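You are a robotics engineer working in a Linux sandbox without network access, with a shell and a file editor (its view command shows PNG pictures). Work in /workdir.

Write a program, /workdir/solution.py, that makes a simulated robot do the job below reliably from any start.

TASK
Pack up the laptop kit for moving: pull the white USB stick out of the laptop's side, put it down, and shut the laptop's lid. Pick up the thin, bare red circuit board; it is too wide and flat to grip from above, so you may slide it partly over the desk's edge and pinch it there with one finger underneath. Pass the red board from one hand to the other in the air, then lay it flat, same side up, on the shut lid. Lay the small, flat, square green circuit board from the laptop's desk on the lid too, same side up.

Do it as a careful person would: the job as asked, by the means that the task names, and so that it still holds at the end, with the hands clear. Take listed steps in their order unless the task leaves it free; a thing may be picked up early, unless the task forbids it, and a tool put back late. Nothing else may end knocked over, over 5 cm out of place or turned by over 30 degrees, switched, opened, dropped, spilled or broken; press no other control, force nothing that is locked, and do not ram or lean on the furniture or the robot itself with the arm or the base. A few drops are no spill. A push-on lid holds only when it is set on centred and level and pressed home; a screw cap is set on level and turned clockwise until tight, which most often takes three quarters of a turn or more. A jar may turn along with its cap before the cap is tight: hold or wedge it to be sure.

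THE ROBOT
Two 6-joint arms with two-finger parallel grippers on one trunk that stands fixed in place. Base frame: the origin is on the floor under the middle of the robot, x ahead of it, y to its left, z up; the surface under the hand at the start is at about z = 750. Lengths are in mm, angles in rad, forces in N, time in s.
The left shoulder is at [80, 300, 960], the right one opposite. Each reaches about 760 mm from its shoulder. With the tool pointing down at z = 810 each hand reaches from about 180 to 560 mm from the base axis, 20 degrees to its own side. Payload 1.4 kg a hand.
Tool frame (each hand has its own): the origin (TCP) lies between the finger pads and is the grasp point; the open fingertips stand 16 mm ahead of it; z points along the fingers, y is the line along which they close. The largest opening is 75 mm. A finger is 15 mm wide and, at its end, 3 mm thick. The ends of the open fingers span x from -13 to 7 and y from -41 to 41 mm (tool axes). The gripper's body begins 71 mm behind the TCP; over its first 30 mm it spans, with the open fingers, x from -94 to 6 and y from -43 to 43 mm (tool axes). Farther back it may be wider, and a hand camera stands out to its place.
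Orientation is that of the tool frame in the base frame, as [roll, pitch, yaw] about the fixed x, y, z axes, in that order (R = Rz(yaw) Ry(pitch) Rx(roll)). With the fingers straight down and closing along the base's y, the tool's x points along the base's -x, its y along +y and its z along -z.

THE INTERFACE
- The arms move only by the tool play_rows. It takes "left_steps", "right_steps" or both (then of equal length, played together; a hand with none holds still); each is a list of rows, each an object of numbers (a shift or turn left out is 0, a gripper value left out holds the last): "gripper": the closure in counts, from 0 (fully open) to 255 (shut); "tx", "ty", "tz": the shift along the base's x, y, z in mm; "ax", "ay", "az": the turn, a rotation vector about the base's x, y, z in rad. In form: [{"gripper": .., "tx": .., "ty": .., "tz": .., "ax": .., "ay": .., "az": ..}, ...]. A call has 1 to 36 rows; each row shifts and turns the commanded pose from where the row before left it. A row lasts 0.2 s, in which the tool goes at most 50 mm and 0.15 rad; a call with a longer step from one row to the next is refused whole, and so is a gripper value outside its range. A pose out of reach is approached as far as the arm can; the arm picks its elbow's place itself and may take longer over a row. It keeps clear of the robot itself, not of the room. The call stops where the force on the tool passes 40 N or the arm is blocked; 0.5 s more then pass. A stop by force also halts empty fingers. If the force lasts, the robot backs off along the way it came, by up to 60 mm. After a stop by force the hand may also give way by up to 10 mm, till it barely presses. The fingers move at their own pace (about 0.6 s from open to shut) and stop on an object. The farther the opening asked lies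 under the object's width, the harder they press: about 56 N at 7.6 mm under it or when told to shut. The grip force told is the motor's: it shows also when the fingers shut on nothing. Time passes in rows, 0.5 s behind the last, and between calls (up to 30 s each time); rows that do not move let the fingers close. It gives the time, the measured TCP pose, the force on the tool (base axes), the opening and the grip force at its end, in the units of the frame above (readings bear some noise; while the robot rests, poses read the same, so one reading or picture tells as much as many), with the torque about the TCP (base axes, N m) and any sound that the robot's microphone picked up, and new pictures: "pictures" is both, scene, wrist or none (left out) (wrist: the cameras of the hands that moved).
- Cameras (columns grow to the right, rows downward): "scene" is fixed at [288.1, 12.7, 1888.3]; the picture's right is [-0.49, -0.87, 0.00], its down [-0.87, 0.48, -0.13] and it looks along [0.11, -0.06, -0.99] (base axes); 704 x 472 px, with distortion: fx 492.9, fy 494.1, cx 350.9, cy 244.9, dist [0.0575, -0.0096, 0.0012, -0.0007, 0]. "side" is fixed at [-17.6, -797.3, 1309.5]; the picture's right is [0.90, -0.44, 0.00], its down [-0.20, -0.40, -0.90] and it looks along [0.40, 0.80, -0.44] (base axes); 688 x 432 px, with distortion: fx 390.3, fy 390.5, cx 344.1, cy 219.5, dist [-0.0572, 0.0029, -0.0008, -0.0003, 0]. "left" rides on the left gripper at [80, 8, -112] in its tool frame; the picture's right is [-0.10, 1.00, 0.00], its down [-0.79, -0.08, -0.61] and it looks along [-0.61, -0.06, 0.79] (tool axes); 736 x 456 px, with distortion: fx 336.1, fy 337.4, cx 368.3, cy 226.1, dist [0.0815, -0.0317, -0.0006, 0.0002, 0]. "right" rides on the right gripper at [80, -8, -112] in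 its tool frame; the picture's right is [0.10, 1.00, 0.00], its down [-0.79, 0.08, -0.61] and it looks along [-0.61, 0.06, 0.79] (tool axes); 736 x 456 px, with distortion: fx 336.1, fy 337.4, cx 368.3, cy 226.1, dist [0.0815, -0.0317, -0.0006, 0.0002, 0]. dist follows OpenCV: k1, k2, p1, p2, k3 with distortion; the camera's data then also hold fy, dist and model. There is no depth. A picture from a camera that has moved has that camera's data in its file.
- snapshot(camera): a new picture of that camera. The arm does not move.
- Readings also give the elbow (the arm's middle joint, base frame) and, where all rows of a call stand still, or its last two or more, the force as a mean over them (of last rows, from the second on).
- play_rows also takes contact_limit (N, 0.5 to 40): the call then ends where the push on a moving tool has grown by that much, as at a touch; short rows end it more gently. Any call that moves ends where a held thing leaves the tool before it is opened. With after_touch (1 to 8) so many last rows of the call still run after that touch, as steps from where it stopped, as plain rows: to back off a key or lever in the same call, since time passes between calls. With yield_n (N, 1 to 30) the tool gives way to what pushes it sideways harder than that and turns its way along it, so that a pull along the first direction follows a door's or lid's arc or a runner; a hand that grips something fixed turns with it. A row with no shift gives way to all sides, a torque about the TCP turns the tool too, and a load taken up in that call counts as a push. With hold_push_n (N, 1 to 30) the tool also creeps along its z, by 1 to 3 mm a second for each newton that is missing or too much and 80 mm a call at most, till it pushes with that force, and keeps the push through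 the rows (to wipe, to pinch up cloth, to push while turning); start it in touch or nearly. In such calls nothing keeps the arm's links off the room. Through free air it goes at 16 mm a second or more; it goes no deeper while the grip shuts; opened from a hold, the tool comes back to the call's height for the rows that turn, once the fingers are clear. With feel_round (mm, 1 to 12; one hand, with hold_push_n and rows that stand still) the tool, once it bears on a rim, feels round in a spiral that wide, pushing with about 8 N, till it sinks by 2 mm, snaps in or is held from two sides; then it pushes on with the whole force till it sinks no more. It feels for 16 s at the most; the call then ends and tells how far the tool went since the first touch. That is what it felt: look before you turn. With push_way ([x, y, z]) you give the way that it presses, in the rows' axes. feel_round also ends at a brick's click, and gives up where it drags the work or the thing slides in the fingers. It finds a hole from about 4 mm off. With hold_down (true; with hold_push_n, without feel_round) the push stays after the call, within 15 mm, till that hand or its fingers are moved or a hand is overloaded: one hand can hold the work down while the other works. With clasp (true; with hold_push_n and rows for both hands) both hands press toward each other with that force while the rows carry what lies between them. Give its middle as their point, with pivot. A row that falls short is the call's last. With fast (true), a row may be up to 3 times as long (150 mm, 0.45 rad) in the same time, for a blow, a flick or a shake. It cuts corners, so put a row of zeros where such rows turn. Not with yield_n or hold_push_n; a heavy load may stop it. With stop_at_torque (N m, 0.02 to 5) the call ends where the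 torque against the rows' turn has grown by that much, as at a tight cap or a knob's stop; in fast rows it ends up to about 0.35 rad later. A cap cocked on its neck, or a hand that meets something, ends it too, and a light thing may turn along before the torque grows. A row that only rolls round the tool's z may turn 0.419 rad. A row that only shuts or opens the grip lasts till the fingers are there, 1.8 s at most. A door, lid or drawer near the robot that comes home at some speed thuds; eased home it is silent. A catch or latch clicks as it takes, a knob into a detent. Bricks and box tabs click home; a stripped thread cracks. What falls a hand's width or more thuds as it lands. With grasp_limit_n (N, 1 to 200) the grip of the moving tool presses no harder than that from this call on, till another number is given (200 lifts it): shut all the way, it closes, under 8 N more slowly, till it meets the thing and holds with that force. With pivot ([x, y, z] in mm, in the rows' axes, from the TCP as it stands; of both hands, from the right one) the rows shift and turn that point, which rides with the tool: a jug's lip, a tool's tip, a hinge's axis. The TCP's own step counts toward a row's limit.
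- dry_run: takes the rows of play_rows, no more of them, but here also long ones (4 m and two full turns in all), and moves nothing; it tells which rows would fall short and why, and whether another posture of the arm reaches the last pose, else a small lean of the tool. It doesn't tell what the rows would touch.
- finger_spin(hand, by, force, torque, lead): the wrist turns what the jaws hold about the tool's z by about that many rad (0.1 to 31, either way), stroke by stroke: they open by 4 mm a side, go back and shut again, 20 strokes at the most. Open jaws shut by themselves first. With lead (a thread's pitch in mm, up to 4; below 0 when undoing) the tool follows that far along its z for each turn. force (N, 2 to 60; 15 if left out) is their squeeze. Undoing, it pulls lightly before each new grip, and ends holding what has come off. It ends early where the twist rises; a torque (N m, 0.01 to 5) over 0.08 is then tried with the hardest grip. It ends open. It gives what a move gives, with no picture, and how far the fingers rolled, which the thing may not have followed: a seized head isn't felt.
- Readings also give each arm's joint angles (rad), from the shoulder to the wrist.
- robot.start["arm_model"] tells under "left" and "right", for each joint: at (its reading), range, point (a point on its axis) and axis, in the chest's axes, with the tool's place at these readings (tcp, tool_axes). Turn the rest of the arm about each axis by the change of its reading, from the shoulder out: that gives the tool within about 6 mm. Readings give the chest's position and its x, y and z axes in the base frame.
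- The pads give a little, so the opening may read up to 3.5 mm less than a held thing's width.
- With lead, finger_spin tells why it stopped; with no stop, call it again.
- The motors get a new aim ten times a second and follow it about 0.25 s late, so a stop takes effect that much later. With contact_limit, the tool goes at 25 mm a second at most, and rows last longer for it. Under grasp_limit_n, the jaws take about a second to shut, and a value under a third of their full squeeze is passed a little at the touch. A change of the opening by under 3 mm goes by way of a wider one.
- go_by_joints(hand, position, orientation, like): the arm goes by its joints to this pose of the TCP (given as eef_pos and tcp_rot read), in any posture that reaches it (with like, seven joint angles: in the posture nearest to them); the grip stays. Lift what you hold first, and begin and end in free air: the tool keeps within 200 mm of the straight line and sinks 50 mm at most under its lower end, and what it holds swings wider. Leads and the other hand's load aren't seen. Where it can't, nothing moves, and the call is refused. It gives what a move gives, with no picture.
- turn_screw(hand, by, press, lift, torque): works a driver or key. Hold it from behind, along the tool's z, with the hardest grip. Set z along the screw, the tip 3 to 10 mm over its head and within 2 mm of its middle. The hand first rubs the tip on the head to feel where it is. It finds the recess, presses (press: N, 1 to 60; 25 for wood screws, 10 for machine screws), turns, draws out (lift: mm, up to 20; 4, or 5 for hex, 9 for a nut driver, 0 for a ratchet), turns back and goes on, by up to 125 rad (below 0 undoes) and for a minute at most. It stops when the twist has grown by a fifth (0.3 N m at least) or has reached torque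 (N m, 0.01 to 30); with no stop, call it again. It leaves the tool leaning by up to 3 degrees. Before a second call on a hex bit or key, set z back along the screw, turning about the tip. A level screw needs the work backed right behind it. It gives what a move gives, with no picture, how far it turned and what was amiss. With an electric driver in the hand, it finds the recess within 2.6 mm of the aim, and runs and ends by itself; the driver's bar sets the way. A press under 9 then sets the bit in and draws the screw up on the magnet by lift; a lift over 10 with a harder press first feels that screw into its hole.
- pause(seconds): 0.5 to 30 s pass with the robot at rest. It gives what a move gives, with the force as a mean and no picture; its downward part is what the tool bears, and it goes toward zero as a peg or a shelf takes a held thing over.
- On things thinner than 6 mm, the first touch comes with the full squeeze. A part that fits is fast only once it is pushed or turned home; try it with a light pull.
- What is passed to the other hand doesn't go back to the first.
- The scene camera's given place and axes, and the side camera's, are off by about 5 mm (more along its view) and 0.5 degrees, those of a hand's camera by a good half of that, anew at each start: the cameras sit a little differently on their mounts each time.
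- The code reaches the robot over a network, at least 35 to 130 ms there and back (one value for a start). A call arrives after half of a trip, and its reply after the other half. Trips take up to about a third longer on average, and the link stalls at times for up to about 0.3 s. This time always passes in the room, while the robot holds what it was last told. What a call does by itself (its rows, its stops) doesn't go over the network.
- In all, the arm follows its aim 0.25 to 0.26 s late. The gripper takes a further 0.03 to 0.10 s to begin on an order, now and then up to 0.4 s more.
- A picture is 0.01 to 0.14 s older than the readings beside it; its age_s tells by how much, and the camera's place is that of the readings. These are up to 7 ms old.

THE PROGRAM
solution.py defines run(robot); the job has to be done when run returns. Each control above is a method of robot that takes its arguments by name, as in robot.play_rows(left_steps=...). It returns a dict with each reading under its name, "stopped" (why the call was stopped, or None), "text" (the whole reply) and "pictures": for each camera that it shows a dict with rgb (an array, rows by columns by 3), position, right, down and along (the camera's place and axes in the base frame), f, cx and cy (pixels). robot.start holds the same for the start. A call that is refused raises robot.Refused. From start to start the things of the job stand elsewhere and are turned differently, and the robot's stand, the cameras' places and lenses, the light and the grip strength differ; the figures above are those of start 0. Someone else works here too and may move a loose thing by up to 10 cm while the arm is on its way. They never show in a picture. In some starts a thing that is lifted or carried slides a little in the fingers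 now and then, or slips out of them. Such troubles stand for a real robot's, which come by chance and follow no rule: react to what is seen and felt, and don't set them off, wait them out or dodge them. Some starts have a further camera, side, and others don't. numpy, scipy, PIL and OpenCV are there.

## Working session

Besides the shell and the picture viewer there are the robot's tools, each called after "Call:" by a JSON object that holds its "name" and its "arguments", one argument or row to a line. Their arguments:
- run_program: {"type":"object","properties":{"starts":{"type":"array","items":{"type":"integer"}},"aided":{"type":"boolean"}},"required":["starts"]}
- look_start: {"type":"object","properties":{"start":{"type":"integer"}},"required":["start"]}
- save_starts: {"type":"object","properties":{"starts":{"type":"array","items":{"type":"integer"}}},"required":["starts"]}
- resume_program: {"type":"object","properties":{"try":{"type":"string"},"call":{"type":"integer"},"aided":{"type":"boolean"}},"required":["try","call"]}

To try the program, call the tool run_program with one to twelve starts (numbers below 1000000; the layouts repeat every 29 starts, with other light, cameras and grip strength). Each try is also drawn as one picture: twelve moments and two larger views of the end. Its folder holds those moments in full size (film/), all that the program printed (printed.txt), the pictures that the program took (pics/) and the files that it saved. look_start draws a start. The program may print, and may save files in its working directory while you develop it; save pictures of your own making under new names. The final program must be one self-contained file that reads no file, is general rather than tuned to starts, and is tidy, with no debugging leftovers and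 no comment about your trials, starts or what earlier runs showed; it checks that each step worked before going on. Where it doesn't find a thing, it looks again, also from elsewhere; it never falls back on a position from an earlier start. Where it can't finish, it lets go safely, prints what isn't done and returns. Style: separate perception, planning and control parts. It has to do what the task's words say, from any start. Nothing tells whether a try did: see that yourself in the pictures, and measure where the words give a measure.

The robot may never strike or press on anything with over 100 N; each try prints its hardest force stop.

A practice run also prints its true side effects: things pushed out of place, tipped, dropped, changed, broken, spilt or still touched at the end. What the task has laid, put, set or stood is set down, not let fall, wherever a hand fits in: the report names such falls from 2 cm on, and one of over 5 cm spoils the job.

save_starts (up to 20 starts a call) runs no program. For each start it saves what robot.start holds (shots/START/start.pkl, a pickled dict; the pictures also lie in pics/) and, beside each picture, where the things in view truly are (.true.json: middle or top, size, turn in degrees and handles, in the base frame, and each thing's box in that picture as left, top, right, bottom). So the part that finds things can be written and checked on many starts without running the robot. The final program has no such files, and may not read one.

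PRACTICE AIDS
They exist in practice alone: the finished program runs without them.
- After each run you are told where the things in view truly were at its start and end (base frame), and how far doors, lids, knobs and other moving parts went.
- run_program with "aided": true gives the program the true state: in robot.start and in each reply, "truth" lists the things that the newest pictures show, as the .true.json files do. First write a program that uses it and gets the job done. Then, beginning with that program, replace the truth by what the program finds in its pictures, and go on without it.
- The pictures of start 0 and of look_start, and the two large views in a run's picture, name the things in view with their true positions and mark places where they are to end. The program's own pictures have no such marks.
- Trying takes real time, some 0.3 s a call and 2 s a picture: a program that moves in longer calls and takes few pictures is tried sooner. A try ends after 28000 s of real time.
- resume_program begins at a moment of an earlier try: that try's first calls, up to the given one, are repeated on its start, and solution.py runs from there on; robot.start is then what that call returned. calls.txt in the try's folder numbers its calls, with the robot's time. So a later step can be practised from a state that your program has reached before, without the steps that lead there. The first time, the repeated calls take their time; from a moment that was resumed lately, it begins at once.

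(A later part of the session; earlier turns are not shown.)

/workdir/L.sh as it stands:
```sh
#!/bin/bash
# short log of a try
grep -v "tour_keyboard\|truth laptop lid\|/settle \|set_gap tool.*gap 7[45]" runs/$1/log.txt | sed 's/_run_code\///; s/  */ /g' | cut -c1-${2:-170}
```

Call:
{"name": "run_program", "arguments": {
  "starts": [1001,1002,1003,1004,1005,1006,1007,1008,1009,1010,1011,1012],
  "aided": true
}}

```text
start 1001: the program ran to its end; ended at 298 s after 146 calls; force stops 0; side effects: none; picture: runs/020_start1001/film.png
truly, at the start (base frame, mm): white usb stick middle [436.0, 249.0, 761.0], turned 3.0 degrees; laptop lid middle [611.0, 48.0, 890.0], turned to 109.0 degrees (shut 0.0, open 109.0); bare circuit board middle [292.0, -363.0, 753.0], turned 169.0 degrees; laptop middle [444.0, 27.0, 761.0], turned 3.0 degrees; control board middle [408.0, -404.0, 755.0], turned 84.0 degrees; mouse receiver middle [398.0, 228.0, 761.0], turned 3.0 degrees; programmer lead middle [490.0, -266.0, 753.0]; phone lead middle [333.0, 391.0, 758.0]; laptop charging plug middle [521.0, 234.0, 761.0], turned 3.0 degrees; upload key middle [524.0, 201.0, 773.0], slid to -0.0 (shut 0.0, open 1.0); mouse middle [540.0, -385.0, 769.0], turned 0.0 degrees; phone lead plug middle [499.0, 475.0, 843.0], turned -28.0 degrees; phone charger middle [499.0, 475.0, 806.0], turned -28.0 degrees; phone lead connector middle [575.0, 298.0, 753.0], turned -59.0 degrees; chip programmer middle [585.0, -226.0, 756.0], turned -24.0 degrees; plain power strip middle [542.0, 451.0, 764.0], turned -28.0 degrees
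truly, at the end (base frame, mm): white usb stick middle [434.0, 290.0, 754.0], turned 3.0 degrees; laptop lid middle [445.0, 38.0, 779.0], turned to -0.0 degrees (shut 0.0, open 109.0); bare circuit board middle [415.0, 90.0, 785.0], turned 3.0 degrees; laptop middle [444.0, 27.0, 761.0], turned 3.0 degrees; control board middle [403.0, -22.0, 787.0], turned 4.0 degrees; phone lead middle [333.0, 391.0, 758.0]; mouse receiver middle [398.0, 228.0, 761.0], turned 3.0 degrees; programmer lead middle [490.0, -266.0, 753.0]; phone lead plug middle [499.0, 475.0, 843.0], turned -28.0 degrees; phone charger middle [499.0, 475.0, 806.0], turned -28.0 degrees; laptop charging plug middle [521.0, 234.0, 761.0], turned 3.0 degrees; mouse middle [540.0, -385.0, 769.0], turned 0.0 degrees; mouse wheel middle [571.0, -385.0, 773.0], turned to 0.0 degrees (shut 0.0, open 360.0); plain power strip middle [542.0, 451.0, 764.0], turned -28.0 degrees; phone lead connector middle [575.0, 298.0, 753.0], turned -59.0 degrees; chip programmer middle [585.0, -226.0, 756.0], turned -24.0 degrees
truly, parts that move: laptop lid turns from 0 (shut) to 109 (open) degrees: 109 at the start, -0 to 109.1 on the way, -0 at the end; upload key slides from 0 (shut) to 1 (open) mm: -0 at the start, -0 to -0 on the way, -0 at the end; laptop power key slides from 0 (shut) to 1 (open) mm: -0 at the start, -0 to -0 on the way, -0 at the end; mouse wheel turns from 0 (shut) to 360 (open) degrees: 0 at the start, 0 to 0 on the way, 0 at the end
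The laptop kit is packed.

start 1002: the program ran to its end; ended at 321 s after 166 calls; force stops 0; side effects: none; picture: runs/020_start1002/film.png
truly, at the start (base frame, mm): white usb stick middle [436.0, 249.0, 761.0], turned 3.0 degrees; laptop lid middle [611.0, 48.0, 890.0], turned to 109.0 degrees (shut 0.0, open 109.0); bare circuit board middle [329.0, -285.0, 753.0], turned 63.0 degrees; laptop middle [444.0, 27.0, 761.0], turned 3.0 degrees; control board middle [281.0, -408.0, 755.0], turned -15.0 degrees; mouse receiver middle [398.0, 228.0, 761.0], turned 3.0 degrees; programmer lead middle [490.0, -266.0, 753.0]; phone lead middle [333.0, 391.0, 758.0]; laptop charging plug middle [521.0, 234.0, 761.0], turned 3.0 degrees; upload key middle [524.0, 201.0, 773.0], slid to -0.0 (shut 0.0, open 1.0); mouse middle [540.0, -385.0, 769.0], turned 0.0 degrees; phone lead plug middle [499.0, 475.0, 843.0], turned -28.0 degrees; phone charger middle [499.0, 475.0, 806.0], turned -28.0 degrees; phone lead connector middle [575.0, 298.0, 753.0], turned -59.0 degrees; plain power strip middle [542.0, 451.0, 764.0], turned -28.0 degrees; chip programmer middle [585.0, -226.0, 756.0], turned -24.0 degrees
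truly, at the end (base frame, mm): white usb stick middle [432.0, 292.0, 754.0], turned 4.0 degrees; laptop lid middle [445.0, 38.0, 779.0], turned to -0.0 degrees (shut 0.0, open 109.0); bare circuit board middle [416.0, 91.0, 785.0], turned -176.0 degrees; laptop middle [444.0, 27.0, 761.0], turned 3.0 degrees; control board middle [400.0, -19.0, 787.0], turned 3.0 degrees; phone lead middle [333.0, 391.0, 758.0]; mouse receiver middle [398.0, 228.0, 761.0], turned 3.0 degrees; programmer lead middle [490.0, -266.0, 753.0]; phone lead plug middle [499.0, 475.0, 843.0], turned -28.0 degrees; phone charger middle [499.0, 475.0, 806.0], turned -28.0 degrees; laptop charging plug middle [521.0, 234.0, 761.0], turned 3.0 degrees; mouse middle [540.0, -385.0, 769.0], turned 0.0 degrees; mouse wheel middle [571.0, -385.0, 773.0], turned to 0.0 degrees (shut 0.0, open 360.0); plain power strip middle [542.0, 451.0, 764.0], turned -28.0 degrees; phone lead connector middle [575.0, 298.0, 753.0], turned -59.0 degrees; chip programmer middle [585.0, -226.0, 756.0], turned -24.0 degrees
truly, parts that move: laptop lid turns from 0 (shut) to 109 (open) degrees: 109 at the start, -0 to 109.1 on the way, -0 at the end; upload key slides from 0 (shut) to 1 (open) mm: -0 at the start, -0 to -0 on the way, -0 at the end; laptop power key slides from 0 (shut) to 1 (open) mm: -0 at the start, -0 to -0 on the way, -0 at the end; mouse wheel turns from 0 (shut) to 360 (open) degrees: 0 at the start, 0 to 0 on the way, 0 at the end
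The laptop kit is packed.

start 1003: the program ran to its end; ended at 287 s after 153 calls; force stops 0; side effects: none; picture: runs/020_start1003/film.png
truly, at the start (base frame, mm): white usb stick middle [436.0, 249.0, 761.0], turned 3.0 degrees; laptop lid middle [611.0, 48.0, 890.0], turned to 109.0 degrees (shut 0.0, open 109.0); bare circuit board middle [257.0, -273.0, 753.0], turned 17.0 degrees; laptop middle [444.0, 27.0, 761.0], turned 3.0 degrees; control board middle [383.0, -256.0, 755.0], turned -110.0 degrees; mouse receiver middle [398.0, 228.0, 761.0], turned 3.0 degrees; programmer lead middle [490.0, -266.0, 753.0]; phone lead middle [333.0, 391.0, 758.0]; laptop charging plug middle [521.0, 234.0, 761.0], turned 3.0 degrees; upload key middle [524.0, 201.0, 773.0], slid to -0.0 (shut 0.0, open 1.0); mouse middle [540.0, -385.0, 769.0], turned 0.0 degrees; phone lead plug middle [499.0, 475.0, 843.0], turned -28.0 degrees; phone charger middle [499.0, 475.0, 806.0], turned -28.0 degrees; phone lead connector middle [575.0, 298.0, 753.0], turned -59.0 degrees; chip programmer middle [585.0, -226.0, 756.0], turned -24.0 degrees; plain power strip middle [542.0, 451.0, 764.0], turned -28.0 degrees
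truly, at the end (base frame, mm): white usb stick middle [433.0, 290.0, 754.0], turned 4.0 degrees; laptop lid middle [445.0, 38.0, 779.0], turned to -0.0 degrees (shut 0.0, open 109.0); bare circuit board middle [417.0, 92.0, 785.0], turned -177.0 degrees; laptop middle [444.0, 27.0, 761.0], turned 3.0 degrees; control board middle [400.0, -24.0, 787.0], turned -177.0 degrees; phone lead middle [333.0, 391.0, 758.0]; mouse receiver middle [398.0, 228.0, 761.0], turned 3.0 degrees; programmer lead middle [490.0, -266.0, 753.0]; phone lead plug middle [499.0, 475.0, 843.0], turned -28.0 degrees; phone charger middle [499.0, 475.0, 806.0], turned -28.0 degrees; laptop charging plug middle [521.0, 234.0, 761.0], turned 3.0 degrees; mouse middle [540.0, -385.0, 769.0], turned 0.0 degrees; mouse wheel middle [571.0, -385.0, 773.0], turned to 0.0 degrees (shut 0.0, open 360.0); plain power strip middle [542.0, 451.0, 764.0], turned -28.0 degrees; phone lead connector middle [575.0, 298.0, 753.0], turned -59.0 degrees; chip programmer middle [585.0, -226.0, 756.0], turned -24.0 degrees
truly, parts that move: laptop lid turns from 0 (shut) to 109 (open) degrees: 109 at the start, -0 to 109.1 on the way, -0 at the end; upload key slides from 0 (shut) to 1 (open) mm: -0 at the start, -0 to -0 on the way, -0 at the end; laptop power key slides from 0 (shut) to 1 (open) mm: -0 at the start, -0 to -0 on the way, -0 at the end; mouse wheel turns from 0 (shut) to 360 (open) degrees: 0 at the start, 0 to 0 on the way, 0 at the end
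The laptop kit is packed.

start 1004: the program ran to its end; ended at 301 s after 158 calls; force stops 0; side effects: none; picture: runs/020_start1004/film.png
truly, at the start (base frame, mm): white usb stick middle [436.0, 199.0, 761.0], turned 3.0 degrees; laptop lid middle [611.0, -2.0, 890.0], turned to 109.0 degrees (shut 0.0, open 109.0); bare circuit board middle [357.0, -414.0, 753.0], turned 43.0 degrees; laptop middle [444.0, -23.0, 761.0], turned 3.0 degrees; control board middle [247.0, -391.0, 755.0], turned -25.0 degrees; phone lead middle [333.0, 341.0, 758.0]; programmer lead middle [490.0, -316.0, 753.0]; phone lead plug middle [499.0, 425.0, 843.0], turned -28.0 degrees; mouse receiver middle [398.0, 178.0, 761.0], turned 3.0 degrees; phone charger middle [499.0, 425.0, 806.0], turned -28.0 degrees; laptop charging plug middle [521.0, 184.0, 761.0], turned 3.0 degrees; plain power strip middle [542.0, 401.0, 764.0], turned -28.0 degrees; phone lead connector middle [575.0, 248.0, 753.0], turned -59.0 degrees; mouse middle [540.0, -435.0, 769.0], turned 0.0 degrees; chip programmer middle [585.0, -276.0, 756.0], turned -24.0 degrees; laptop mains plug middle [619.0, 364.0, 803.0], turned -28.0 degrees
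truly, at the end (base frame, mm): white usb stick middle [433.0, 241.0, 754.0], turned 3.0 degrees; laptop lid middle [445.0, -12.0, 779.0], turned to -0.0 degrees (shut 0.0, open 109.0); bare circuit board middle [415.0, 42.0, 785.0], turned -177.0 degrees; laptop middle [444.0, -23.0, 761.0], turned 3.0 degrees; control board middle [431.0, -69.0, 787.0], turned 3.0 degrees; phone lead middle [333.0, 341.0, 758.0]; phone lead plug middle [499.0, 425.0, 843.0], turned -28.0 degrees; phone charger middle [499.0, 425.0, 806.0], turned -28.0 degrees; mouse receiver middle [398.0, 178.0, 761.0], turned 3.0 degrees; programmer lead middle [490.0, -316.0, 753.0]; plain power strip middle [542.0, 401.0, 764.0], turned -28.0 degrees; mouse middle [540.0, -435.0, 769.0], turned 0.0 degrees; laptop charging plug middle [521.0, 184.0, 761.0], turned 3.0 degrees; phone lead connector middle [575.0, 248.0, 753.0], turned -59.0 degrees; chip programmer middle [585.0, -276.0, 756.0], turned -24.0 degrees; laptop mains plug middle [619.0, 364.0, 803.0], turned -28.0 degrees
truly, parts that move: laptop lid turns from 0 (shut) to 109 (open) degrees: 109 at the start, -0 to 109.1 on the way, -0 at the end; laptop power key slides from 0 (shut) to 1 (open) mm: -0 at the start, -0 to -0 on the way, -0 at the end; upload key slides from 0 (shut) to 1 (open) mm: -0 at the start, -0 to -0 on the way, -0 at the end; mouse wheel turns from 0 (shut) to 360 (open) degrees: 0 at the start, 0 to 0 on the way, 0 at the end
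The laptop kit is packed.

start 1005: the program ran to its end; ended at 353 s after 184 calls; force stops 0; side effects: none; picture: runs/020_start1005/film.png
truly, at the start (base frame, mm): white usb stick middle [486.0, 199.0, 761.0], turned 3.0 degrees; laptop lid middle [661.0, -2.0, 890.0], turned to 109.0 degrees (shut 0.0, open 109.0); bare circuit board middle [420.0, -332.0, 753.0], turned -96.0 degrees; laptop middle [494.0, -23.0, 761.0], turned 3.0 degrees; control board middle [292.0, -410.0, 755.0], turned -43.0 degrees; phone lead middle [383.0, 341.0, 758.0]; mouse receiver middle [448.0, 178.0, 761.0], turned 3.0 degrees; programmer lead middle [540.0, -316.0, 753.0]; phone lead plug middle [549.0, 425.0, 843.0], turned -28.0 degrees; phone charger middle [549.0, 425.0, 806.0], turned -28.0 degrees; laptop charging plug middle [571.0, 184.0, 761.0], turned 3.0 degrees; plain power strip middle [592.0, 401.0, 764.0], turned -28.0 degrees; mouse middle [590.0, -435.0, 769.0], turned 0.0 degrees; upload key middle [574.0, 151.0, 773.0], slid to -0.0 (shut 0.0, open 1.0); laptop power key middle [593.0, -164.0, 773.0], slid to -0.0 (shut 0.0, open 1.0); chip programmer middle [635.0, -276.0, 756.0], turned -24.0 degrees
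truly, at the end (base frame, mm): white usb stick middle [484.0, 237.0, 754.0], turned 4.0 degrees; laptop lid middle [495.0, -12.0, 779.0], turned to -0.0 degrees (shut 0.0, open 109.0); bare circuit board middle [440.0, 84.0, 785.0], turned -177.0 degrees; laptop middle [494.0, -23.0, 761.0], turned 3.0 degrees; control board middle [450.0, -72.0, 787.0], turned 3.0 degrees; phone lead middle [383.0, 341.0, 758.0]; mouse receiver middle [448.0, 178.0, 761.0], turned 3.0 degrees; phone lead plug middle [549.0, 425.0, 843.0], turned -28.0 degrees; phone charger middle [549.0, 425.0, 806.0], turned -28.0 degrees; programmer lead middle [540.0, -316.0, 753.0]; plain power strip middle [592.0, 401.0, 764.0], turned -28.0 degrees; laptop charging plug middle [571.0, 184.0, 761.0], turned 3.0 degrees; mouse middle [590.0, -435.0, 769.0], turned 0.0 degrees; current sensor middle [255.0, 611.0, 754.0], turned 25.0 degrees; mouse wheel middle [621.0, -435.0, 773.0], turned to 0.0 degrees (shut 0.0, open 360.0); laptop power key middle [593.0, -164.0, 773.0], slid to -0.0 (shut 0.0, open 1.0)
truly, parts that move: laptop lid turns from 0 (shut) to 109 (open) degrees: 109 at the start, -0 to 109.1 on the way, -0 at the end; upload key slides from 0 (shut) to 1 (open) mm: -0 at the start, -0 to -0 on the way, -0 at the end; laptop power key slides from 0 (shut) to 1 (open) mm: -0 at the start, -0 to -0 on the way, -0 at the end; mouse wheel turns from 0 (shut) to 360 (open) degrees: 0 at the start, 0 to 0 on the way, 0 at the end
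Trouble: the green board is not where it should be.
The laptop kit is packed.

start 1006: the program ran to its end; ended at 314 s after 162 calls; force stops 0; side effects: none; picture: runs/020_start1006/film.png
truly, at the start (base frame, mm): white usb stick middle [486.0, 249.0, 761.0], turned 3.0 degrees; laptop lid middle [661.0, 48.0, 890.0], turned to 109.0 degrees (shut 0.0, open 109.0); bare circuit board middle [343.0, -247.0, 753.0], turned 63.0 degrees; laptop middle [494.0, 27.0, 761.0], turned 3.0 degrees; control board middle [347.0, -382.0, 755.0], turned -134.0 degrees; mouse receiver middle [448.0, 228.0, 761.0], turned 3.0 degrees; phone lead middle [383.0, 391.0, 758.0]; programmer lead middle [540.0, -266.0, 753.0]; laptop charging plug middle [571.0, 234.0, 761.0], turned 3.0 degrees; phone lead plug middle [549.0, 475.0, 843.0], turned -28.0 degrees; upload key middle [574.0, 201.0, 773.0], slid to -0.0 (shut 0.0, open 1.0); mouse middle [590.0, -385.0, 769.0], turned 0.0 degrees; phone charger middle [549.0, 475.0, 806.0], turned -28.0 degrees; phone lead connector middle [625.0, 298.0, 753.0], turned -59.0 degrees; plain power strip middle [592.0, 451.0, 764.0], turned -28.0 degrees; chip programmer middle [635.0, -226.0, 756.0], turned -24.0 degrees
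truly, at the end (base frame, mm): white usb stick middle [483.0, 289.0, 754.0], turned 4.0 degrees; laptop lid middle [495.0, 38.0, 779.0], turned to -0.0 degrees (shut 0.0, open 109.0); bare circuit board middle [442.0, 89.0, 785.0], turned 3.0 degrees; laptop middle [494.0, 27.0, 761.0], turned 3.0 degrees; control board middle [451.0, -23.0, 787.0], turned 138.0 degrees; phone lead middle [383.0, 391.0, 758.0]; mouse receiver middle [448.0, 228.0, 761.0], turned 3.0 degrees; programmer lead middle [540.0, -266.0, 753.0]; phone lead plug middle [549.0, 475.0, 843.0], turned -28.0 degrees; phone charger middle [549.0, 475.0, 806.0], turned -28.0 degrees; laptop charging plug middle [571.0, 234.0, 761.0], turned 3.0 degrees; mouse middle [590.0, -385.0, 769.0], turned 0.0 degrees; plain power strip middle [592.0, 451.0, 764.0], turned -28.0 degrees; phone lead connector middle [625.0, 298.0, 753.0], turned -59.0 degrees; chip programmer middle [635.0, -226.0, 756.0], turned -24.0 degrees; current sensor middle [255.0, 661.0, 754.0], turned 25.0 degrees
truly, parts that move: laptop lid turns from 0 (shut) to 109 (open) degrees: 109 at the start, -0 to 109.1 on the way, -0 at the end; upload key slides from 0 (shut) to 1 (open) mm: -0 at the start, -0 to -0 on the way, -0 at the end; laptop power key slides from 0 (shut) to 1 (open) mm: -0 at the start, -0 to -0 on the way, -0 at the end; mouse wheel turns from 0 (shut) to 360 (open) degrees: 0 at the start, 0 to 0 on the way, 0 at the end
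The laptop kit is packed.

start 1007: the program ran to its end; ended at 310 s after 159 calls; force stops 0; side effects: none; picture: runs/020_start1007/film.png
truly, at the start (base frame, mm): white usb stick middle [436.0, 299.0, 761.0], turned 3.0 degrees; laptop lid middle [611.0, 98.0, 890.0], turned to 109.0 degrees (shut 0.0, open 109.0); bare circuit board middle [251.0, -227.0, 753.0], turned -89.0 degrees; laptop middle [444.0, 77.0, 761.0], turned 3.0 degrees; control board middle [346.0, -309.0, 755.0], turned -14.0 degrees; mouse receiver middle [398.0, 278.0, 761.0], turned 3.0 degrees; laptop charging plug middle [521.0, 284.0, 761.0], turned 3.0 degrees; upload key middle [524.0, 251.0, 773.0], slid to -0.0 (shut 0.0, open 1.0); programmer lead middle [490.0, -216.0, 753.0]; mouse middle [540.0, -335.0, 769.0], turned 0.0 degrees; phone lead middle [333.0, 441.0, 758.0]; mouse wheel middle [571.0, -335.0, 773.0], turned to 0.0 degrees (shut 0.0, open 360.0); phone lead connector middle [575.0, 348.0, 753.0], turned -59.0 degrees; phone lead plug middle [499.0, 525.0, 843.0], turned -28.0 degrees; phone charger middle [499.0, 525.0, 806.0], turned -28.0 degrees; chip programmer middle [585.0, -176.0, 756.0], turned -24.0 degrees
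truly, at the end (base frame, mm): white usb stick middle [435.0, 340.0, 754.0], turned 3.0 degrees; laptop lid middle [445.0, 88.0, 779.0], turned to -0.0 degrees (shut 0.0, open 109.0); bare circuit board middle [413.0, 143.0, 785.0], turned -177.0 degrees; laptop middle [444.0, 77.0, 761.0], turned 3.0 degrees; control board middle [403.0, -13.0, 787.0], turned 3.0 degrees; mouse receiver middle [398.0, 278.0, 761.0], turned 3.0 degrees; phone lead middle [333.0, 441.0, 758.0]; laptop charging plug middle [521.0, 284.0, 761.0], turned 3.0 degrees; programmer lead middle [490.0, -216.0, 753.0]; upload key middle [524.0, 251.0, 773.0], slid to -0.0 (shut 0.0, open 1.0); mouse middle [540.0, -335.0, 769.0], turned 0.0 degrees; mouse wheel middle [571.0, -335.0, 773.0], turned to 0.0 degrees (shut 0.0, open 360.0); phone lead connector middle [575.0, 348.0, 753.0], turned -59.0 degrees; plain power strip middle [542.0, 501.0, 764.0], turned -28.0 degrees; laptop charging lead middle [621.0, 386.0, 770.0]; chip programmer middle [585.0, -176.0, 756.0], turned -24.0 degrees
truly, parts that move: laptop lid turns from 0 (shut) to 109 (open) degrees: 109 at the start, -0 to 109.1 on the way, -0 at the end; upload key slides from 0 (shut) to 1 (open) mm: -0 at the start, -0 to -0 on the way, -0 at the end; mouse wheel turns from 0 (shut) to 360 (open) degrees: 0 at the start, 0 to 0 on the way, 0 at the end; laptop power key slides from 0 (shut) to 1 (open) mm: -0 at the start, -0 to -0 on the way, -0 at the end
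The laptop kit is packed.

start 1008: the program ran to its end; ended at 320 s after 170 calls; force stops 0; side effects: none; picture: runs/020_start1008/film.png
truly, at the start (base frame, mm): white usb stick middle [486.0, 249.0, 761.0], turned 3.0 degrees; laptop lid middle [661.0, 48.0, 890.0], turned to 109.0 degrees (shut 0.0, open 109.0); bare circuit board middle [303.0, -272.0, 753.0], turned -5.0 degrees; laptop middle [494.0, 27.0, 761.0], turned 3.0 degrees; control board middle [290.0, -377.0, 755.0], turned -16.0 degrees; mouse receiver middle [448.0, 228.0, 761.0], turned 3.0 degrees; phone lead middle [383.0, 391.0, 758.0]; programmer lead middle [540.0, -266.0, 753.0]; laptop charging plug middle [571.0, 234.0, 761.0], turned 3.0 degrees; upload key middle [574.0, 201.0, 773.0], slid to -0.0 (shut 0.0, open 1.0); phone lead plug middle [549.0, 475.0, 843.0], turned -28.0 degrees; mouse middle [590.0, -385.0, 769.0], turned 0.0 degrees; phone charger middle [549.0, 475.0, 806.0], turned -28.0 degrees; phone lead connector middle [625.0, 298.0, 753.0], turned -59.0 degrees; mouse wheel middle [621.0, -385.0, 773.0], turned to 0.0 degrees (shut 0.0, open 360.0); plain power strip middle [592.0, 451.0, 764.0], turned -28.0 degrees
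truly, at the end (base frame, mm): white usb stick middle [483.0, 289.0, 754.0], turned 4.0 degrees; laptop lid middle [495.0, 38.0, 779.0], turned to -0.0 degrees (shut 0.0, open 109.0); bare circuit board middle [446.0, 90.0, 785.0], turned 4.0 degrees; laptop middle [494.0, 27.0, 761.0], turned 3.0 degrees; control board middle [454.0, -67.0, 787.0], turned 3.0 degrees; phone lead middle [383.0, 391.0, 758.0]; mouse receiver middle [448.0, 228.0, 761.0], turned 3.0 degrees; programmer lead middle [540.0, -266.0, 753.0]; phone lead plug middle [549.0, 475.0, 843.0], turned -28.0 degrees; phone charger middle [549.0, 475.0, 806.0], turned -28.0 degrees; laptop charging plug middle [571.0, 234.0, 761.0], turned 3.0 degrees; mouse middle [590.0, -385.0, 769.0], turned 0.0 degrees; plain power strip middle [592.0, 451.0, 764.0], turned -28.0 degrees; mouse wheel middle [621.0, -385.0, 773.0], turned to 0.0 degrees (shut 0.0, open 360.0); phone lead connector middle [625.0, 298.0, 753.0], turned -59.0 degrees; chip programmer middle [635.0, -226.0, 756.0], turned -24.0 degrees
truly, parts that move: laptop lid turns from 0 (shut) to 109 (open) degrees: 109 at the start, -0 to 109.1 on the way, -0 at the end; upload key slides from 0 (shut) to 1 (open) mm: -0 at the start, -0 to -0 on the way, -0 at the end; mouse wheel turns from 0 (shut) to 360 (open) degrees: 0 at the start, 0 to 0 on the way, 0 at the end; laptop power key slides from 0 (shut) to 1 (open) mm: -0 at the start, -0 to -0 on the way, -0 at the end
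The laptop kit is packed.

start 1009: the program ran to its end; ended at 256 s after 137 calls; force stops 0; side effects: none; picture: runs/020_start1009/film.png
truly, at the start (base frame, mm): white usb stick middle [436.0, 249.0, 761.0], turned 3.0 degrees; laptop lid middle [611.0, 48.0, 890.0], turned to 109.0 degrees (shut 0.0, open 109.0); bare circuit board middle [348.0, -338.0, 753.0], turned 90.0 degrees; laptop middle [444.0, 27.0, 761.0], turned 3.0 degrees; control board middle [255.0, -290.0, 755.0], turned 92.0 degrees; mouse receiver middle [398.0, 228.0, 761.0], turned 3.0 degrees; programmer lead middle [490.0, -266.0, 753.0]; phone lead middle [333.0, 391.0, 758.0]; laptop charging plug middle [521.0, 234.0, 761.0], turned 3.0 degrees; upload key middle [524.0, 201.0, 773.0], slid to -0.0 (shut 0.0, open 1.0); mouse middle [540.0, -385.0, 769.0], turned 0.0 degrees; phone lead plug middle [499.0, 475.0, 843.0], turned -28.0 degrees; phone charger middle [499.0, 475.0, 806.0], turned -28.0 degrees; phone lead connector middle [575.0, 298.0, 753.0], turned -59.0 degrees; plain power strip middle [542.0, 451.0, 764.0], turned -28.0 degrees; chip programmer middle [585.0, -226.0, 756.0], turned -24.0 degrees
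truly, at the end (base frame, mm): white usb stick middle [433.0, 291.0, 754.0], turned 4.0 degrees; laptop lid middle [445.0, 38.0, 779.0], turned to -0.0 degrees (shut 0.0, open 109.0); bare circuit board middle [315.0, -373.0, 753.0], turned 42.0 degrees; laptop middle [444.0, 27.0, 761.0], turned 3.0 degrees; control board middle [306.0, -223.0, 755.0], turned -180.0 degrees; phone lead middle [333.0, 391.0, 758.0]; mouse receiver middle [398.0, 228.0, 761.0], turned 3.0 degrees; phone charger middle [499.0, 475.0, 806.0], turned -28.0 degrees; laptop charging plug middle [521.0, 234.0, 761.0], turned 3.0 degrees; upload key middle [524.0, 201.0, 773.0], slid to -0.0 (shut 0.0, open 1.0); mouse middle [540.0, -385.0, 769.0], turned 0.0 degrees; programmer lead middle [490.0, -266.0, 753.0]; plain power strip middle [542.0, 451.0, 764.0], turned -28.0 degrees; phone lead connector middle [575.0, 298.0, 753.0], turned -59.0 degrees; laptop charging lead middle [621.0, 336.0, 770.0]; laptop mains plug middle [619.0, 414.0, 803.0], turned -28.0 degrees
truly, parts that move: laptop lid turns from 0 (shut) to 109 (open) degrees: 109 at the start, -0 to 109.1 on the way, -0 at the end; upload key slides from 0 (shut) to 1 (open) mm: -0 at the start, -0 to -0 on the way, -0 at the end; laptop power key slides from 0 (shut) to 1 (open) mm: -0 at the start, -0 to -0 on the way, -0 at the end; mouse wheel turns from 0 (shut) to 360 (open) degrees: 0 at the start, 0 to 0 on the way, 0 at the end
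Trouble: there is no room for the left hand to take the board.
Trouble: there is no room for the left hand to take the board.
Trouble: there is no room for the left hand to take the board.
Trouble: there is no room for the left hand to take the board.
Trouble: there is no room for the left hand to take the board.
Trouble: there is no room for the left hand to take the board.
Not done: pick up the red board and pass it to the other hand; lay the red board on the lid; lay the green board on the lid; take the hands away.

start 1010: the program ran to its end; ended at 358 s after 189 calls; force stops 0; side effects: none; picture: runs/020_start1010/film.png
truly, at the start (base frame, mm): white usb stick middle [436.0, 249.0, 761.0], turned 3.0 degrees; laptop lid middle [611.0, 48.0, 890.0], turned to 109.0 degrees (shut 0.0, open 109.0); bare circuit board middle [274.0, -256.0, 753.0], turned 11.0 degrees; laptop middle [444.0, 27.0, 761.0], turned 3.0 degrees; control board middle [315.0, -397.0, 755.0], turned 18.0 degrees; mouse receiver middle [398.0, 228.0, 761.0], turned 3.0 degrees; programmer lead middle [490.0, -266.0, 753.0]; phone lead middle [333.0, 391.0, 758.0]; laptop charging plug middle [521.0, 234.0, 761.0], turned 3.0 degrees; upload key middle [524.0, 201.0, 773.0], slid to -0.0 (shut 0.0, open 1.0); mouse middle [540.0, -385.0, 769.0], turned 0.0 degrees; phone lead plug middle [499.0, 475.0, 843.0], turned -28.0 degrees; phone charger middle [499.0, 475.0, 806.0], turned -28.0 degrees; phone lead connector middle [575.0, 298.0, 753.0], turned -59.0 degrees; plain power strip middle [542.0, 451.0, 764.0], turned -28.0 degrees; chip programmer middle [585.0, -226.0, 756.0], turned -24.0 degrees
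truly, at the end (base frame, mm): white usb stick middle [434.0, 290.0, 754.0], turned 4.0 degrees; laptop lid middle [445.0, 38.0, 779.0], turned to -0.0 degrees (shut 0.0, open 109.0); bare circuit board middle [417.0, 92.0, 785.0], turned -176.0 degrees; laptop middle [444.0, 27.0, 761.0], turned 3.0 degrees; control board middle [432.0, -22.0, 787.0], turned -42.0 degrees; phone lead middle [333.0, 391.0, 758.0]; mouse receiver middle [398.0, 228.0, 761.0], turned 3.0 degrees; programmer lead middle [490.0, -266.0, 753.0]; phone lead plug middle [499.0, 475.0, 843.0], turned -28.0 degrees; phone charger middle [499.0, 475.0, 806.0], turned -28.0 degrees; laptop charging plug middle [521.0, 234.0, 761.0], turned 3.0 degrees; mouse middle [540.0, -385.0, 769.0], turned 0.0 degrees; mouse wheel middle [571.0, -385.0, 773.0], turned to 0.0 degrees (shut 0.0, open 360.0); plain power strip middle [542.0, 451.0, 764.0], turned -28.0 degrees; phone lead connector middle [575.0, 298.0, 753.0], turned -59.0 degrees; chip programmer middle [585.0, -226.0, 756.0], turned -24.0 degrees
truly, parts that move: laptop lid turns from 0 (shut) to 109 (open) degrees: 109 at the start, -0 to 109.1 on the way, -0 at the end; upload key slides from 0 (shut) to 1 (open) mm: -0 at the start, -0 to -0 on the way, -0 at the end; laptop power key slides from 0 (shut) to 1 (open) mm: -0 at the start, -0 to -0 on the way, -0 at the end; mouse wheel turns from 0 (shut) to 360 (open) degrees: 0 at the start, 0 to 0 on the way, 0 at the end
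Trouble: the red board is not where it should be.
The laptop kit is packed.

start 1011: the program ran to its end; ended at 292 s after 150 calls; force stops 0; side effects: none; picture: runs/020_start1011/film.png
truly, at the start (base frame, mm): white usb stick middle [436.0, 249.0, 761.0], turned 3.0 degrees; laptop lid middle [611.0, 48.0, 890.0], turned to 109.0 degrees (shut 0.0, open 109.0); bare circuit board middle [338.0, -291.0, 753.0], turned -178.0 degrees; laptop middle [444.0, 27.0, 761.0], turned 3.0 degrees; control board middle [418.0, -392.0, 755.0], turned 174.0 degrees; mouse receiver middle [398.0, 228.0, 761.0], turned 3.0 degrees; programmer lead middle [490.0, -266.0, 753.0]; phone lead middle [333.0, 391.0, 758.0]; laptop charging plug middle [521.0, 234.0, 761.0], turned 3.0 degrees; upload key middle [524.0, 201.0, 773.0], slid to -0.0 (shut 0.0, open 1.0); mouse middle [540.0, -385.0, 769.0], turned 0.0 degrees; phone lead plug middle [499.0, 475.0, 843.0], turned -28.0 degrees; phone charger middle [499.0, 475.0, 806.0], turned -28.0 degrees; phone lead connector middle [575.0, 298.0, 753.0], turned -59.0 degrees; chip programmer middle [585.0, -226.0, 756.0], turned -24.0 degrees; plain power strip middle [542.0, 451.0, 764.0], turned -28.0 degrees
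truly, at the end (base frame, mm): white usb stick middle [436.0, 290.0, 754.0], turned 3.0 degrees; laptop lid middle [445.0, 38.0, 779.0], turned to -0.0 degrees (shut 0.0, open 109.0); bare circuit board middle [417.0, 93.0, 785.0], turned 3.0 degrees; laptop middle [444.0, 27.0, 761.0], turned 3.0 degrees; control board middle [429.0, -23.0, 787.0], turned -177.0 degrees; phone lead middle [333.0, 391.0, 758.0]; mouse receiver middle [398.0, 228.0, 761.0], turned 3.0 degrees; programmer lead middle [490.0, -266.0, 753.0]; laptop charging plug middle [521.0, 234.0, 761.0], turned 3.0 degrees; mouse middle [540.0, -385.0, 769.0], turned 0.0 degrees; mouse wheel middle [571.0, -385.0, 773.0], turned to 0.0 degrees (shut 0.0, open 360.0); plain power strip middle [542.0, 451.0, 764.0], turned -28.0 degrees; phone lead connector middle [575.0, 298.0, 753.0], turned -59.0 degrees; chip programmer middle [585.0, -226.0, 756.0], turned -24.0 degrees; laptop charging lead middle [621.0, 336.0, 770.0]; laptop mains plug middle [619.0, 414.0, 803.0], turned -28.0 degrees
truly, parts that move: laptop lid turns from 0 (shut) to 109 (open) degrees: 109 at the start, -0 to 109.1 on the way, -0 at the end; upload key slides from 0 (shut) to 1 (open) mm: -0 at the start, -0 to -0 on the way, -0 at the end; laptop power key slides from 0 (shut) to 1 (open) mm: -0 at the start, -0 to -0 on the way, -0 at the end; mouse wheel turns from 0 (shut) to 360 (open) degrees: 0 at the start, 0 to 0 on the way, 0 at the end
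The laptop kit is packed.

start 1012: the program ran to its end; ended at 282 s after 146 calls; force stops 0; side effects: none; picture: runs/020_start1012/film.png
truly, at the start (base frame, mm): white usb stick middle [486.0, 299.0, 761.0], turned 3.0 degrees; laptop lid middle [661.0, 98.0, 890.0], turned to 109.0 degrees (shut 0.0, open 109.0); bare circuit board middle [359.0, -194.0, 753.0], turned -137.0 degrees; laptop middle [494.0, 77.0, 761.0], turned 3.0 degrees; control board middle [447.0, -336.0, 755.0], turned -4.0 degrees; mouse receiver middle [448.0, 278.0, 761.0], turned 3.0 degrees; phone lead middle [383.0, 441.0, 758.0]; laptop charging plug middle [571.0, 284.0, 761.0], turned 3.0 degrees; programmer lead middle [540.0, -216.0, 753.0]; upload key middle [574.0, 251.0, 773.0], slid to -0.0 (shut 0.0, open 1.0); mouse middle [590.0, -335.0, 769.0], turned 0.0 degrees; mouse wheel middle [621.0, -335.0, 773.0], turned to 0.0 degrees (shut 0.0, open 360.0); phone lead connector middle [625.0, 348.0, 753.0], turned -59.0 degrees; phone lead plug middle [549.0, 525.0, 843.0], turned -28.0 degrees; phone charger middle [549.0, 525.0, 806.0], turned -28.0 degrees; chip programmer middle [635.0, -176.0, 756.0], turned -24.0 degrees
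truly, at the end (base frame, mm): white usb stick middle [486.0, 340.0, 754.0], turned 4.0 degrees; laptop lid middle [495.0, 88.0, 779.0], turned to -0.0 degrees (shut 0.0, open 109.0); bare circuit board middle [470.0, 138.0, 785.0], turned -177.0 degrees; laptop middle [494.0, 77.0, 761.0], turned 3.0 degrees; control board middle [452.0, -15.0, 787.0], turned -41.0 degrees; phone lead middle [383.0, 441.0, 758.0]; mouse receiver middle [448.0, 278.0, 761.0], turned 3.0 degrees; programmer lead middle [540.0, -216.0, 753.0]; laptop charging plug middle [571.0, 284.0, 761.0], turned 3.0 degrees; mouse middle [590.0, -335.0, 769.0], turned 0.0 degrees; phone lead plug middle [549.0, 525.0, 843.0], turned -28.0 degrees; phone charger middle [549.0, 525.0, 806.0], turned -28.0 degrees; phone lead connector middle [625.0, 348.0, 753.0], turned -59.0 degrees; plain power strip middle [592.0, 501.0, 764.0], turned -28.0 degrees; chip programmer middle [635.0, -176.0, 756.0], turned -24.0 degrees; laptop charging lead middle [671.0, 386.0, 770.0]
truly, parts that move: laptop lid turns from 0 (shut) to 109 (open) degrees: 109 at the start, -0 to 109.1 on the way, -0 at the end; upload key slides from 0 (shut) to 1 (open) mm: -0 at the start, -0 to -0 on the way, -0 at the end; mouse wheel turns from 0 (shut) to 360 (open) degrees: 0 at the start, 0 to 0 on the way, 0 at the end; laptop power key slides from 0 (shut) to 1 (open) mm: -0 at the start, -0 to -0 on the way, -0 at the end
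The laptop kit is packed.
```

```bash
cd /workdir && ./L.sh 020_start1009 260 | sed -n '/shut_lid\/park/,$p' | grep -v "truth white\|find_board.* - " | uniq | cut -c1-220 | head -90
```

```text
#64 t135 l shut_lid/park/travel tool [330.7 329.6 901.2] miss [-0.7 0.4 -1.2] F [ 0.6 -0.9 -1.9] gap 0.0 
 truth bare circuit board [348.0, -338.0, 753.0] 90.0 0 
 truth control board [255.0, -290.0, 755.0] 92.0 0 
#67 t137 r pass_red/survey/travel tool [ 249.4 -339.4 954.3] miss [ 0.5 -0.6 0.7] F [ 3.7 -2.3 1.5] gap 75.3 
 truth bare circuit board [348.0, -338.0, 753.0] 90.0 0 
 truth control board [255.0, -290.0, 755.0] 92.0 0 
#68 t138 r pass_red/survey/look tool [ 249.4 -339.4 954.3] miss [ 0.6 -0.6 0.8] F [2.8 0.3 1.9] gap 75.3 
 find_board red z755 [ 346.4 -339.8 754.6] yaw -90.2 tilt 0.1 [24 24 21 24] (0.1s)
 find_board green z755 [ 253.8 -291.5 754.6] yaw -88.0 tilt 0.0 [24 24 0 24] (0.1s)
 find_desk_edge [ 214.5 -355. 750.1] yaw 0.0 tilt 0.0 (0.1s)
#69 t140 r pass_red/survey/travel tool [ 337.2 -340.4 953.5] miss [-2.2 0.4 1.5] F [-4. -0.2 -1.2] gap 75.3 
 truth bare circuit board [348.0, -338.0, 753.0] 90.0 0 
 truth control board [255.0, -290.0, 755.0] 92.0 0 
#70 t141 r pass_red/survey/look tool [ 337.2 -340.4 953.5] miss [-2.2 0.4 1.5] F [-3.5 -1. -1.6] gap 75.3 
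 find_board red z755 [ 346.7 -338.3 754.6] yaw -90.5 tilt 0.0 [16 24 20 16] (0.1s)
#71 t143 r pass_red/survey/travel tool [ 400. -340.3 954.6] miss [-0.1 0.3 0.4] F [-0.8 0.3 0.5] gap 75.3 
 truth bare circuit board [348.0, -338.0, 753.0] 90.0 0 
 truth control board [255.0, -290.0, 755.0] 92.0 0 
#72 t144 r pass_red/survey/look tool [ 400.2 -339.4 954.6] miss [-0.2 -0.6 0.4] F [-4.2 0.3 -2.2] gap 75.3 
 clutter [([542.0, -388.0], [62.0, 32.0]), ([586.0, -612.0], [50.0, 24.0]), ([588.0, -524.0], [32.0, 12.0]), ([582.0, -226.0], [18.0, 18.0])]
 best_of pinch the red board 19.1 n 75 k 41
 plan_pinch dip 28 at [ 194.5 -465. 752.4] (0.6s)
 best_of slide the red board 16.6 n 8 k 1
 free_spot [ 308. -220. 754.7] yaw 0.0 tilt 0.0 (0.0s)
 best_of take the green board 15.0 n 16 k 0
#74 t149 r pick_up/take/travel tool [ 253.2 -291.5 803. ] miss [ 0.5 0. -0.3] F [ 3.3 0.3 -0.3] gap 75.3 
 truth bare circuit board [348.0, -338.0, 753.0] 90.0 0 
 truth control board [255.0, -290.0, 755.0] 92.0 0 
#75 t150 r take/check_board/look tool [ 253. -291.4 803. ] miss [ 0.7 -0. -0.3] F [ 2.7 -1. -1.2] gap 75.3 
 find_board green z755 [ 255.7 -289.7 754.6] yaw -87.9 tilt 0.0 [24 4 19 24] (0.1s)
#76 t151 r take/close_on/set_gap tool [ 252.9 -291.7 802.6] miss [0.9 0.3 0.1] F [ 2.5 -0.3 0.1] gap 64.1 
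#77 t152 r take/close_on/glide tool [ 254.5 -289.6 777.3] miss [ 1.1 -0.1 1.4] F [-0.8 -1.2 2. ] gap 64.1 
#80 t156 r take/close_on/glide tool [ 254.2 -288.8 764.9] miss [ 1.4 -0.9 -0.2] F [-1.1 -0.5 7.1] gap 63.7 
#81 t157 r close_on/grip/set_gap tool [ 255. -289.6 765. ] miss [ 0.6 -0.1 -0.3] F [0.5 0.7 5.9] gap 43.2 
 best_of lay the green board 20.0 n 8 k 0
 plan_lay [ 308. -220. 754.7] yaw 0.0 tilt 0.0 (0.1s)
#82 t164 r put_down/carry/glide tool [ 308. -220.2 778. ] miss [-0.1 0.2 0.7] F [1.2 0. 1.1] gap 43.2 
#83 t166 r put_down/set_down/glide tool [ 307.2 -220.5 764.4] miss [ 0.6 0.4 -1.6] F [-1.6 -0.4 5.1] gap 43.2 
#84 t167 r let_go/release/set_gap tool [ 307.2 -216.1 765. ] miss [ 0.6 -4. -2.2] F [-0.5 1.4 4.1] gap 61.2 
#85 t169 r set_down/let_go/glide tool [ 309.8 -218. 775.8] miss [-2.1 -2.1 -1.1] F [ 4.3 1.8 -3.9] gap 61.3 
#86 t170 r set_down/let_go/glide tool [ 307.9 -218.1 803. ] miss [-0.2 -2. -0.3] F [ 0.3 0.2 -2. ] gap 61.3 
 truth bare circuit board [348.0, -338.0, 753.0] 90.0 0 
 truth control board [306.0, -223.0, 755.0] -180.0 0 
#88 t172 r put_down/check_board/look tool [ 308.3 -218.3 803.4] miss [-0.6 -1.8 -0.7] F [ 0.4 1. -2. ] gap 75.0 
 find_board green z755 [ 306. -222. 754.7] yaw -0.2 tilt 0.0 [22 24 24 23] (0.1s)
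#90 t177 r slide_red/take/travel tool [ 347.3 -336. 803.4] miss [-1. -0.8 0.3] F [0. 0.5 2.8] gap 75.0 
 truth bare circuit board [348.0, -338.0, 753.0] 90.0 0 
 truth control board [306.0, -223.0, 755.0] -180.0 0 
#91 t178 r take/check_board/look tool [ 346.6 -335.8 802.8] miss [-0.2 -1. 1. ] F [1.3 0.4 3.1] gap 75.0 
 find_board red z755 [ 348.7 -338. 753. ] yaw 89.6 tilt 0.1 [24 24 24 24] (0.1s)
#92 t179 r take/close_on/glide tool [ 339.7 -334.2 784.3] miss [ 0.6 0.4 -0.3] F [ 1.7 0.8 -1.7] gap 75.0 
#93 t181 r close_on/ease_to/glide tool [ 339.9 -333.6 771.8] miss [ 0.3 -0.2 -0.9] F [-1.4 0.2 4. ] gap 75.0 
#94 t183 r close_on/ease_to/glide tool [ 342.8 -335.3 770.7] miss [9.4 1.5 0.1] F [-4.4 0.5 4.9] gap 75.0 
#95 t184 r close_on/ease_to/glide tool [ 353.5 -333.5 773.4] miss [-1.3 -0.3 -1.3] F [-0.6 0.1 -0.9] gap 75.0 
#96 t187 r take/close_on/glide tool [ 356.6 -333.8 765.6] miss [-0.5 -1.3 -1.4] F [-5.3 0.4 4. ] gap 74.9 
#97 t188 r close_on/grip/set_gap tool [ 357.2 -334.2 765.8] miss [-1. -0.9 -1.6] F [-5.5 -2.3 3. ] gap 68.8 
#99 t200 r pass_red/slide_red/glide tool [ 231.5 -439.1 770.7] miss [-0.1 -0.9 0.2] F [ 3.4 -0.1 -1.3] gap 68.8 
#100 t202 r slide_red/set_down/glide tool [ 231.4 -439.4 765.9] miss [-0. -0.5 -2. ] F [0. 0.3 5.1] gap 68.8 
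#102 t204 r slide_red/let_go/glide tool [ 235.7 -439.2 775.4] miss [-2.1 -0.6 0.3] F [ 0. -0.6 -2.5] gap 75.0 
#103 t205 r slide_red/let_go/glide tool [ 240.7 -440.1 802.7] miss [-1.5 0.3 0.4] F [-0.8 -0.7 -1.6] gap 75.0 
 truth bare circuit board [227.0, -438.0, 753.0] 0.0 0 
 truth control board [306.0, -223.0, 755.0] -180.0 0 
#105 t207 r slide_red/check_board/look tool [ 240.7 -440.1 802.7] miss [-1.5 0.3 0.4] F [ 0.5 -0.8 -2.4] gap 75.0 
 find_board red z755 [ 227.4 -437.7 754.4] yaw -0.3 tilt 0.0 [21 24 22 23] (0.1s)
 best_of pinch the red board 20.0 n 15 k 8
 plan_pinch dip 24 at [ 194.5 -462.6 752.1] (0.1s)
 best_of pass the board 0.1 n 54 k 18
 plan_handover [ 295.1 -313. 801.3][-0.2 0.9 -0.4] (0.7s)
#106 t210 r pass_red/pinch_red/set_gap tool [ 240.7 -440.1 803.4] miss [-1.5 0.3 -0.3] F [ 0.3 -1.3 -1.4] gap 40.6 
#107 t217 r pass_red/pinch_red/travel tool [ 195. -493.4 753.3] miss [-0.5 0.9 -1.2] F [0. 1.7 2. ] gap 40.6 
#109 t220 r pass_red/pinch_red/glide tool [ 195.1 -465.3 750.7] miss [-0.6 2.8 1.4] F [0.5 1.7 2. ] gap 40.6 
#110 t221 r pass_red/pinch_red/glide tool [ 194.6 -459.8 757. ] miss [-0.1 -2.7 -0.9] F [-0.6 -1. -2. ] gap 40.6 
#111 t223 r pinch_red/grip/set_gap tool [ 196.2 -452.9 773.3] miss [ -1.7 -9.6 -17.1] F [-0.1 1. 1.4] gap 5.0 
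#112 t226 r pass_red/pinch_red/glide tool [ 254.1 -464.3 797.7] miss [0.4 1.7 2.4] F [-0.5 0.7 -2.4] gap 4.9 
#113 t228 r hand_over/carry/glide tool [ 272.7 -393.2 800. ] miss [22.4 80.2 1.3] F [-0.2 -1.1 -1.7] gap 4.9 
!!! TROUBLE there is no room for the left hand to take the board
#116 t231 r hand_over/carry/glide tool [ 272.7 -393.2 800. ] miss [22.4 80.2 1.4] F [ 0.3 -2.2 -2.4] gap 4.9 
!!! TROUBLE there is no room for the left hand to take the board
#119 t233 r hand_over/carry/glide tool [ 272.7 -393.2 800. ] miss [22.4 80.2 1.3] F [ 0. -1.1 -2. ] gap 4.9 
!!! TROUBLE there is no room for the left hand to take the board
#122 t236 r hand_over/carry/glide tool [ 272.7 -393.2 800. ] miss [22.4 80.2 1.4] F [ 0.1 -1.7 -1.6] gap 4.9 
!!! TROUBLE there is no room for the left hand to take the board
#125 t238 r hand_over/carry/glide tool [ 272.7 -393.2 800. ] miss [22.4 80.2 1.3] F [-0.5 -2. -2. ] gap 4.9 
!!! TROUBLE there is no room for the left hand to take the board
#128 t241 r hand_over/carry/glide tool [ 272.7 -393.2 800. ] miss [22.4 80.2 1.4] F [ 0.1 -0.7 -1.7] gap 4.9 
!!! TROUBLE there is no room for the left hand to take the board
#131 t244 r recover/set_down/glide tool [ 274.8 -396.8 778.8] miss [20.2 83.8 0.2] F [-1.9 2. 3.9] gap 4.9 
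#132 t245 r let_go/release/set_gap tool [ 274.6 -396.8 779.2] miss [20.3 83.8 -0.2] F [-1.6 2.6 4.3] gap 22.9 
#133 t247 r recover/let_go/glide tool [ 280. -409.1 782.1] miss [17.8 85.7 2. ] F [0.1 1.5 0. ] gap 22.9 
#134 t248 r recover/let_go/glide tool [ 284.1 -432.1 791.9] miss [20.3 84.1 4. ] F [-0.5 3.1 2.3] gap 22.9 
```

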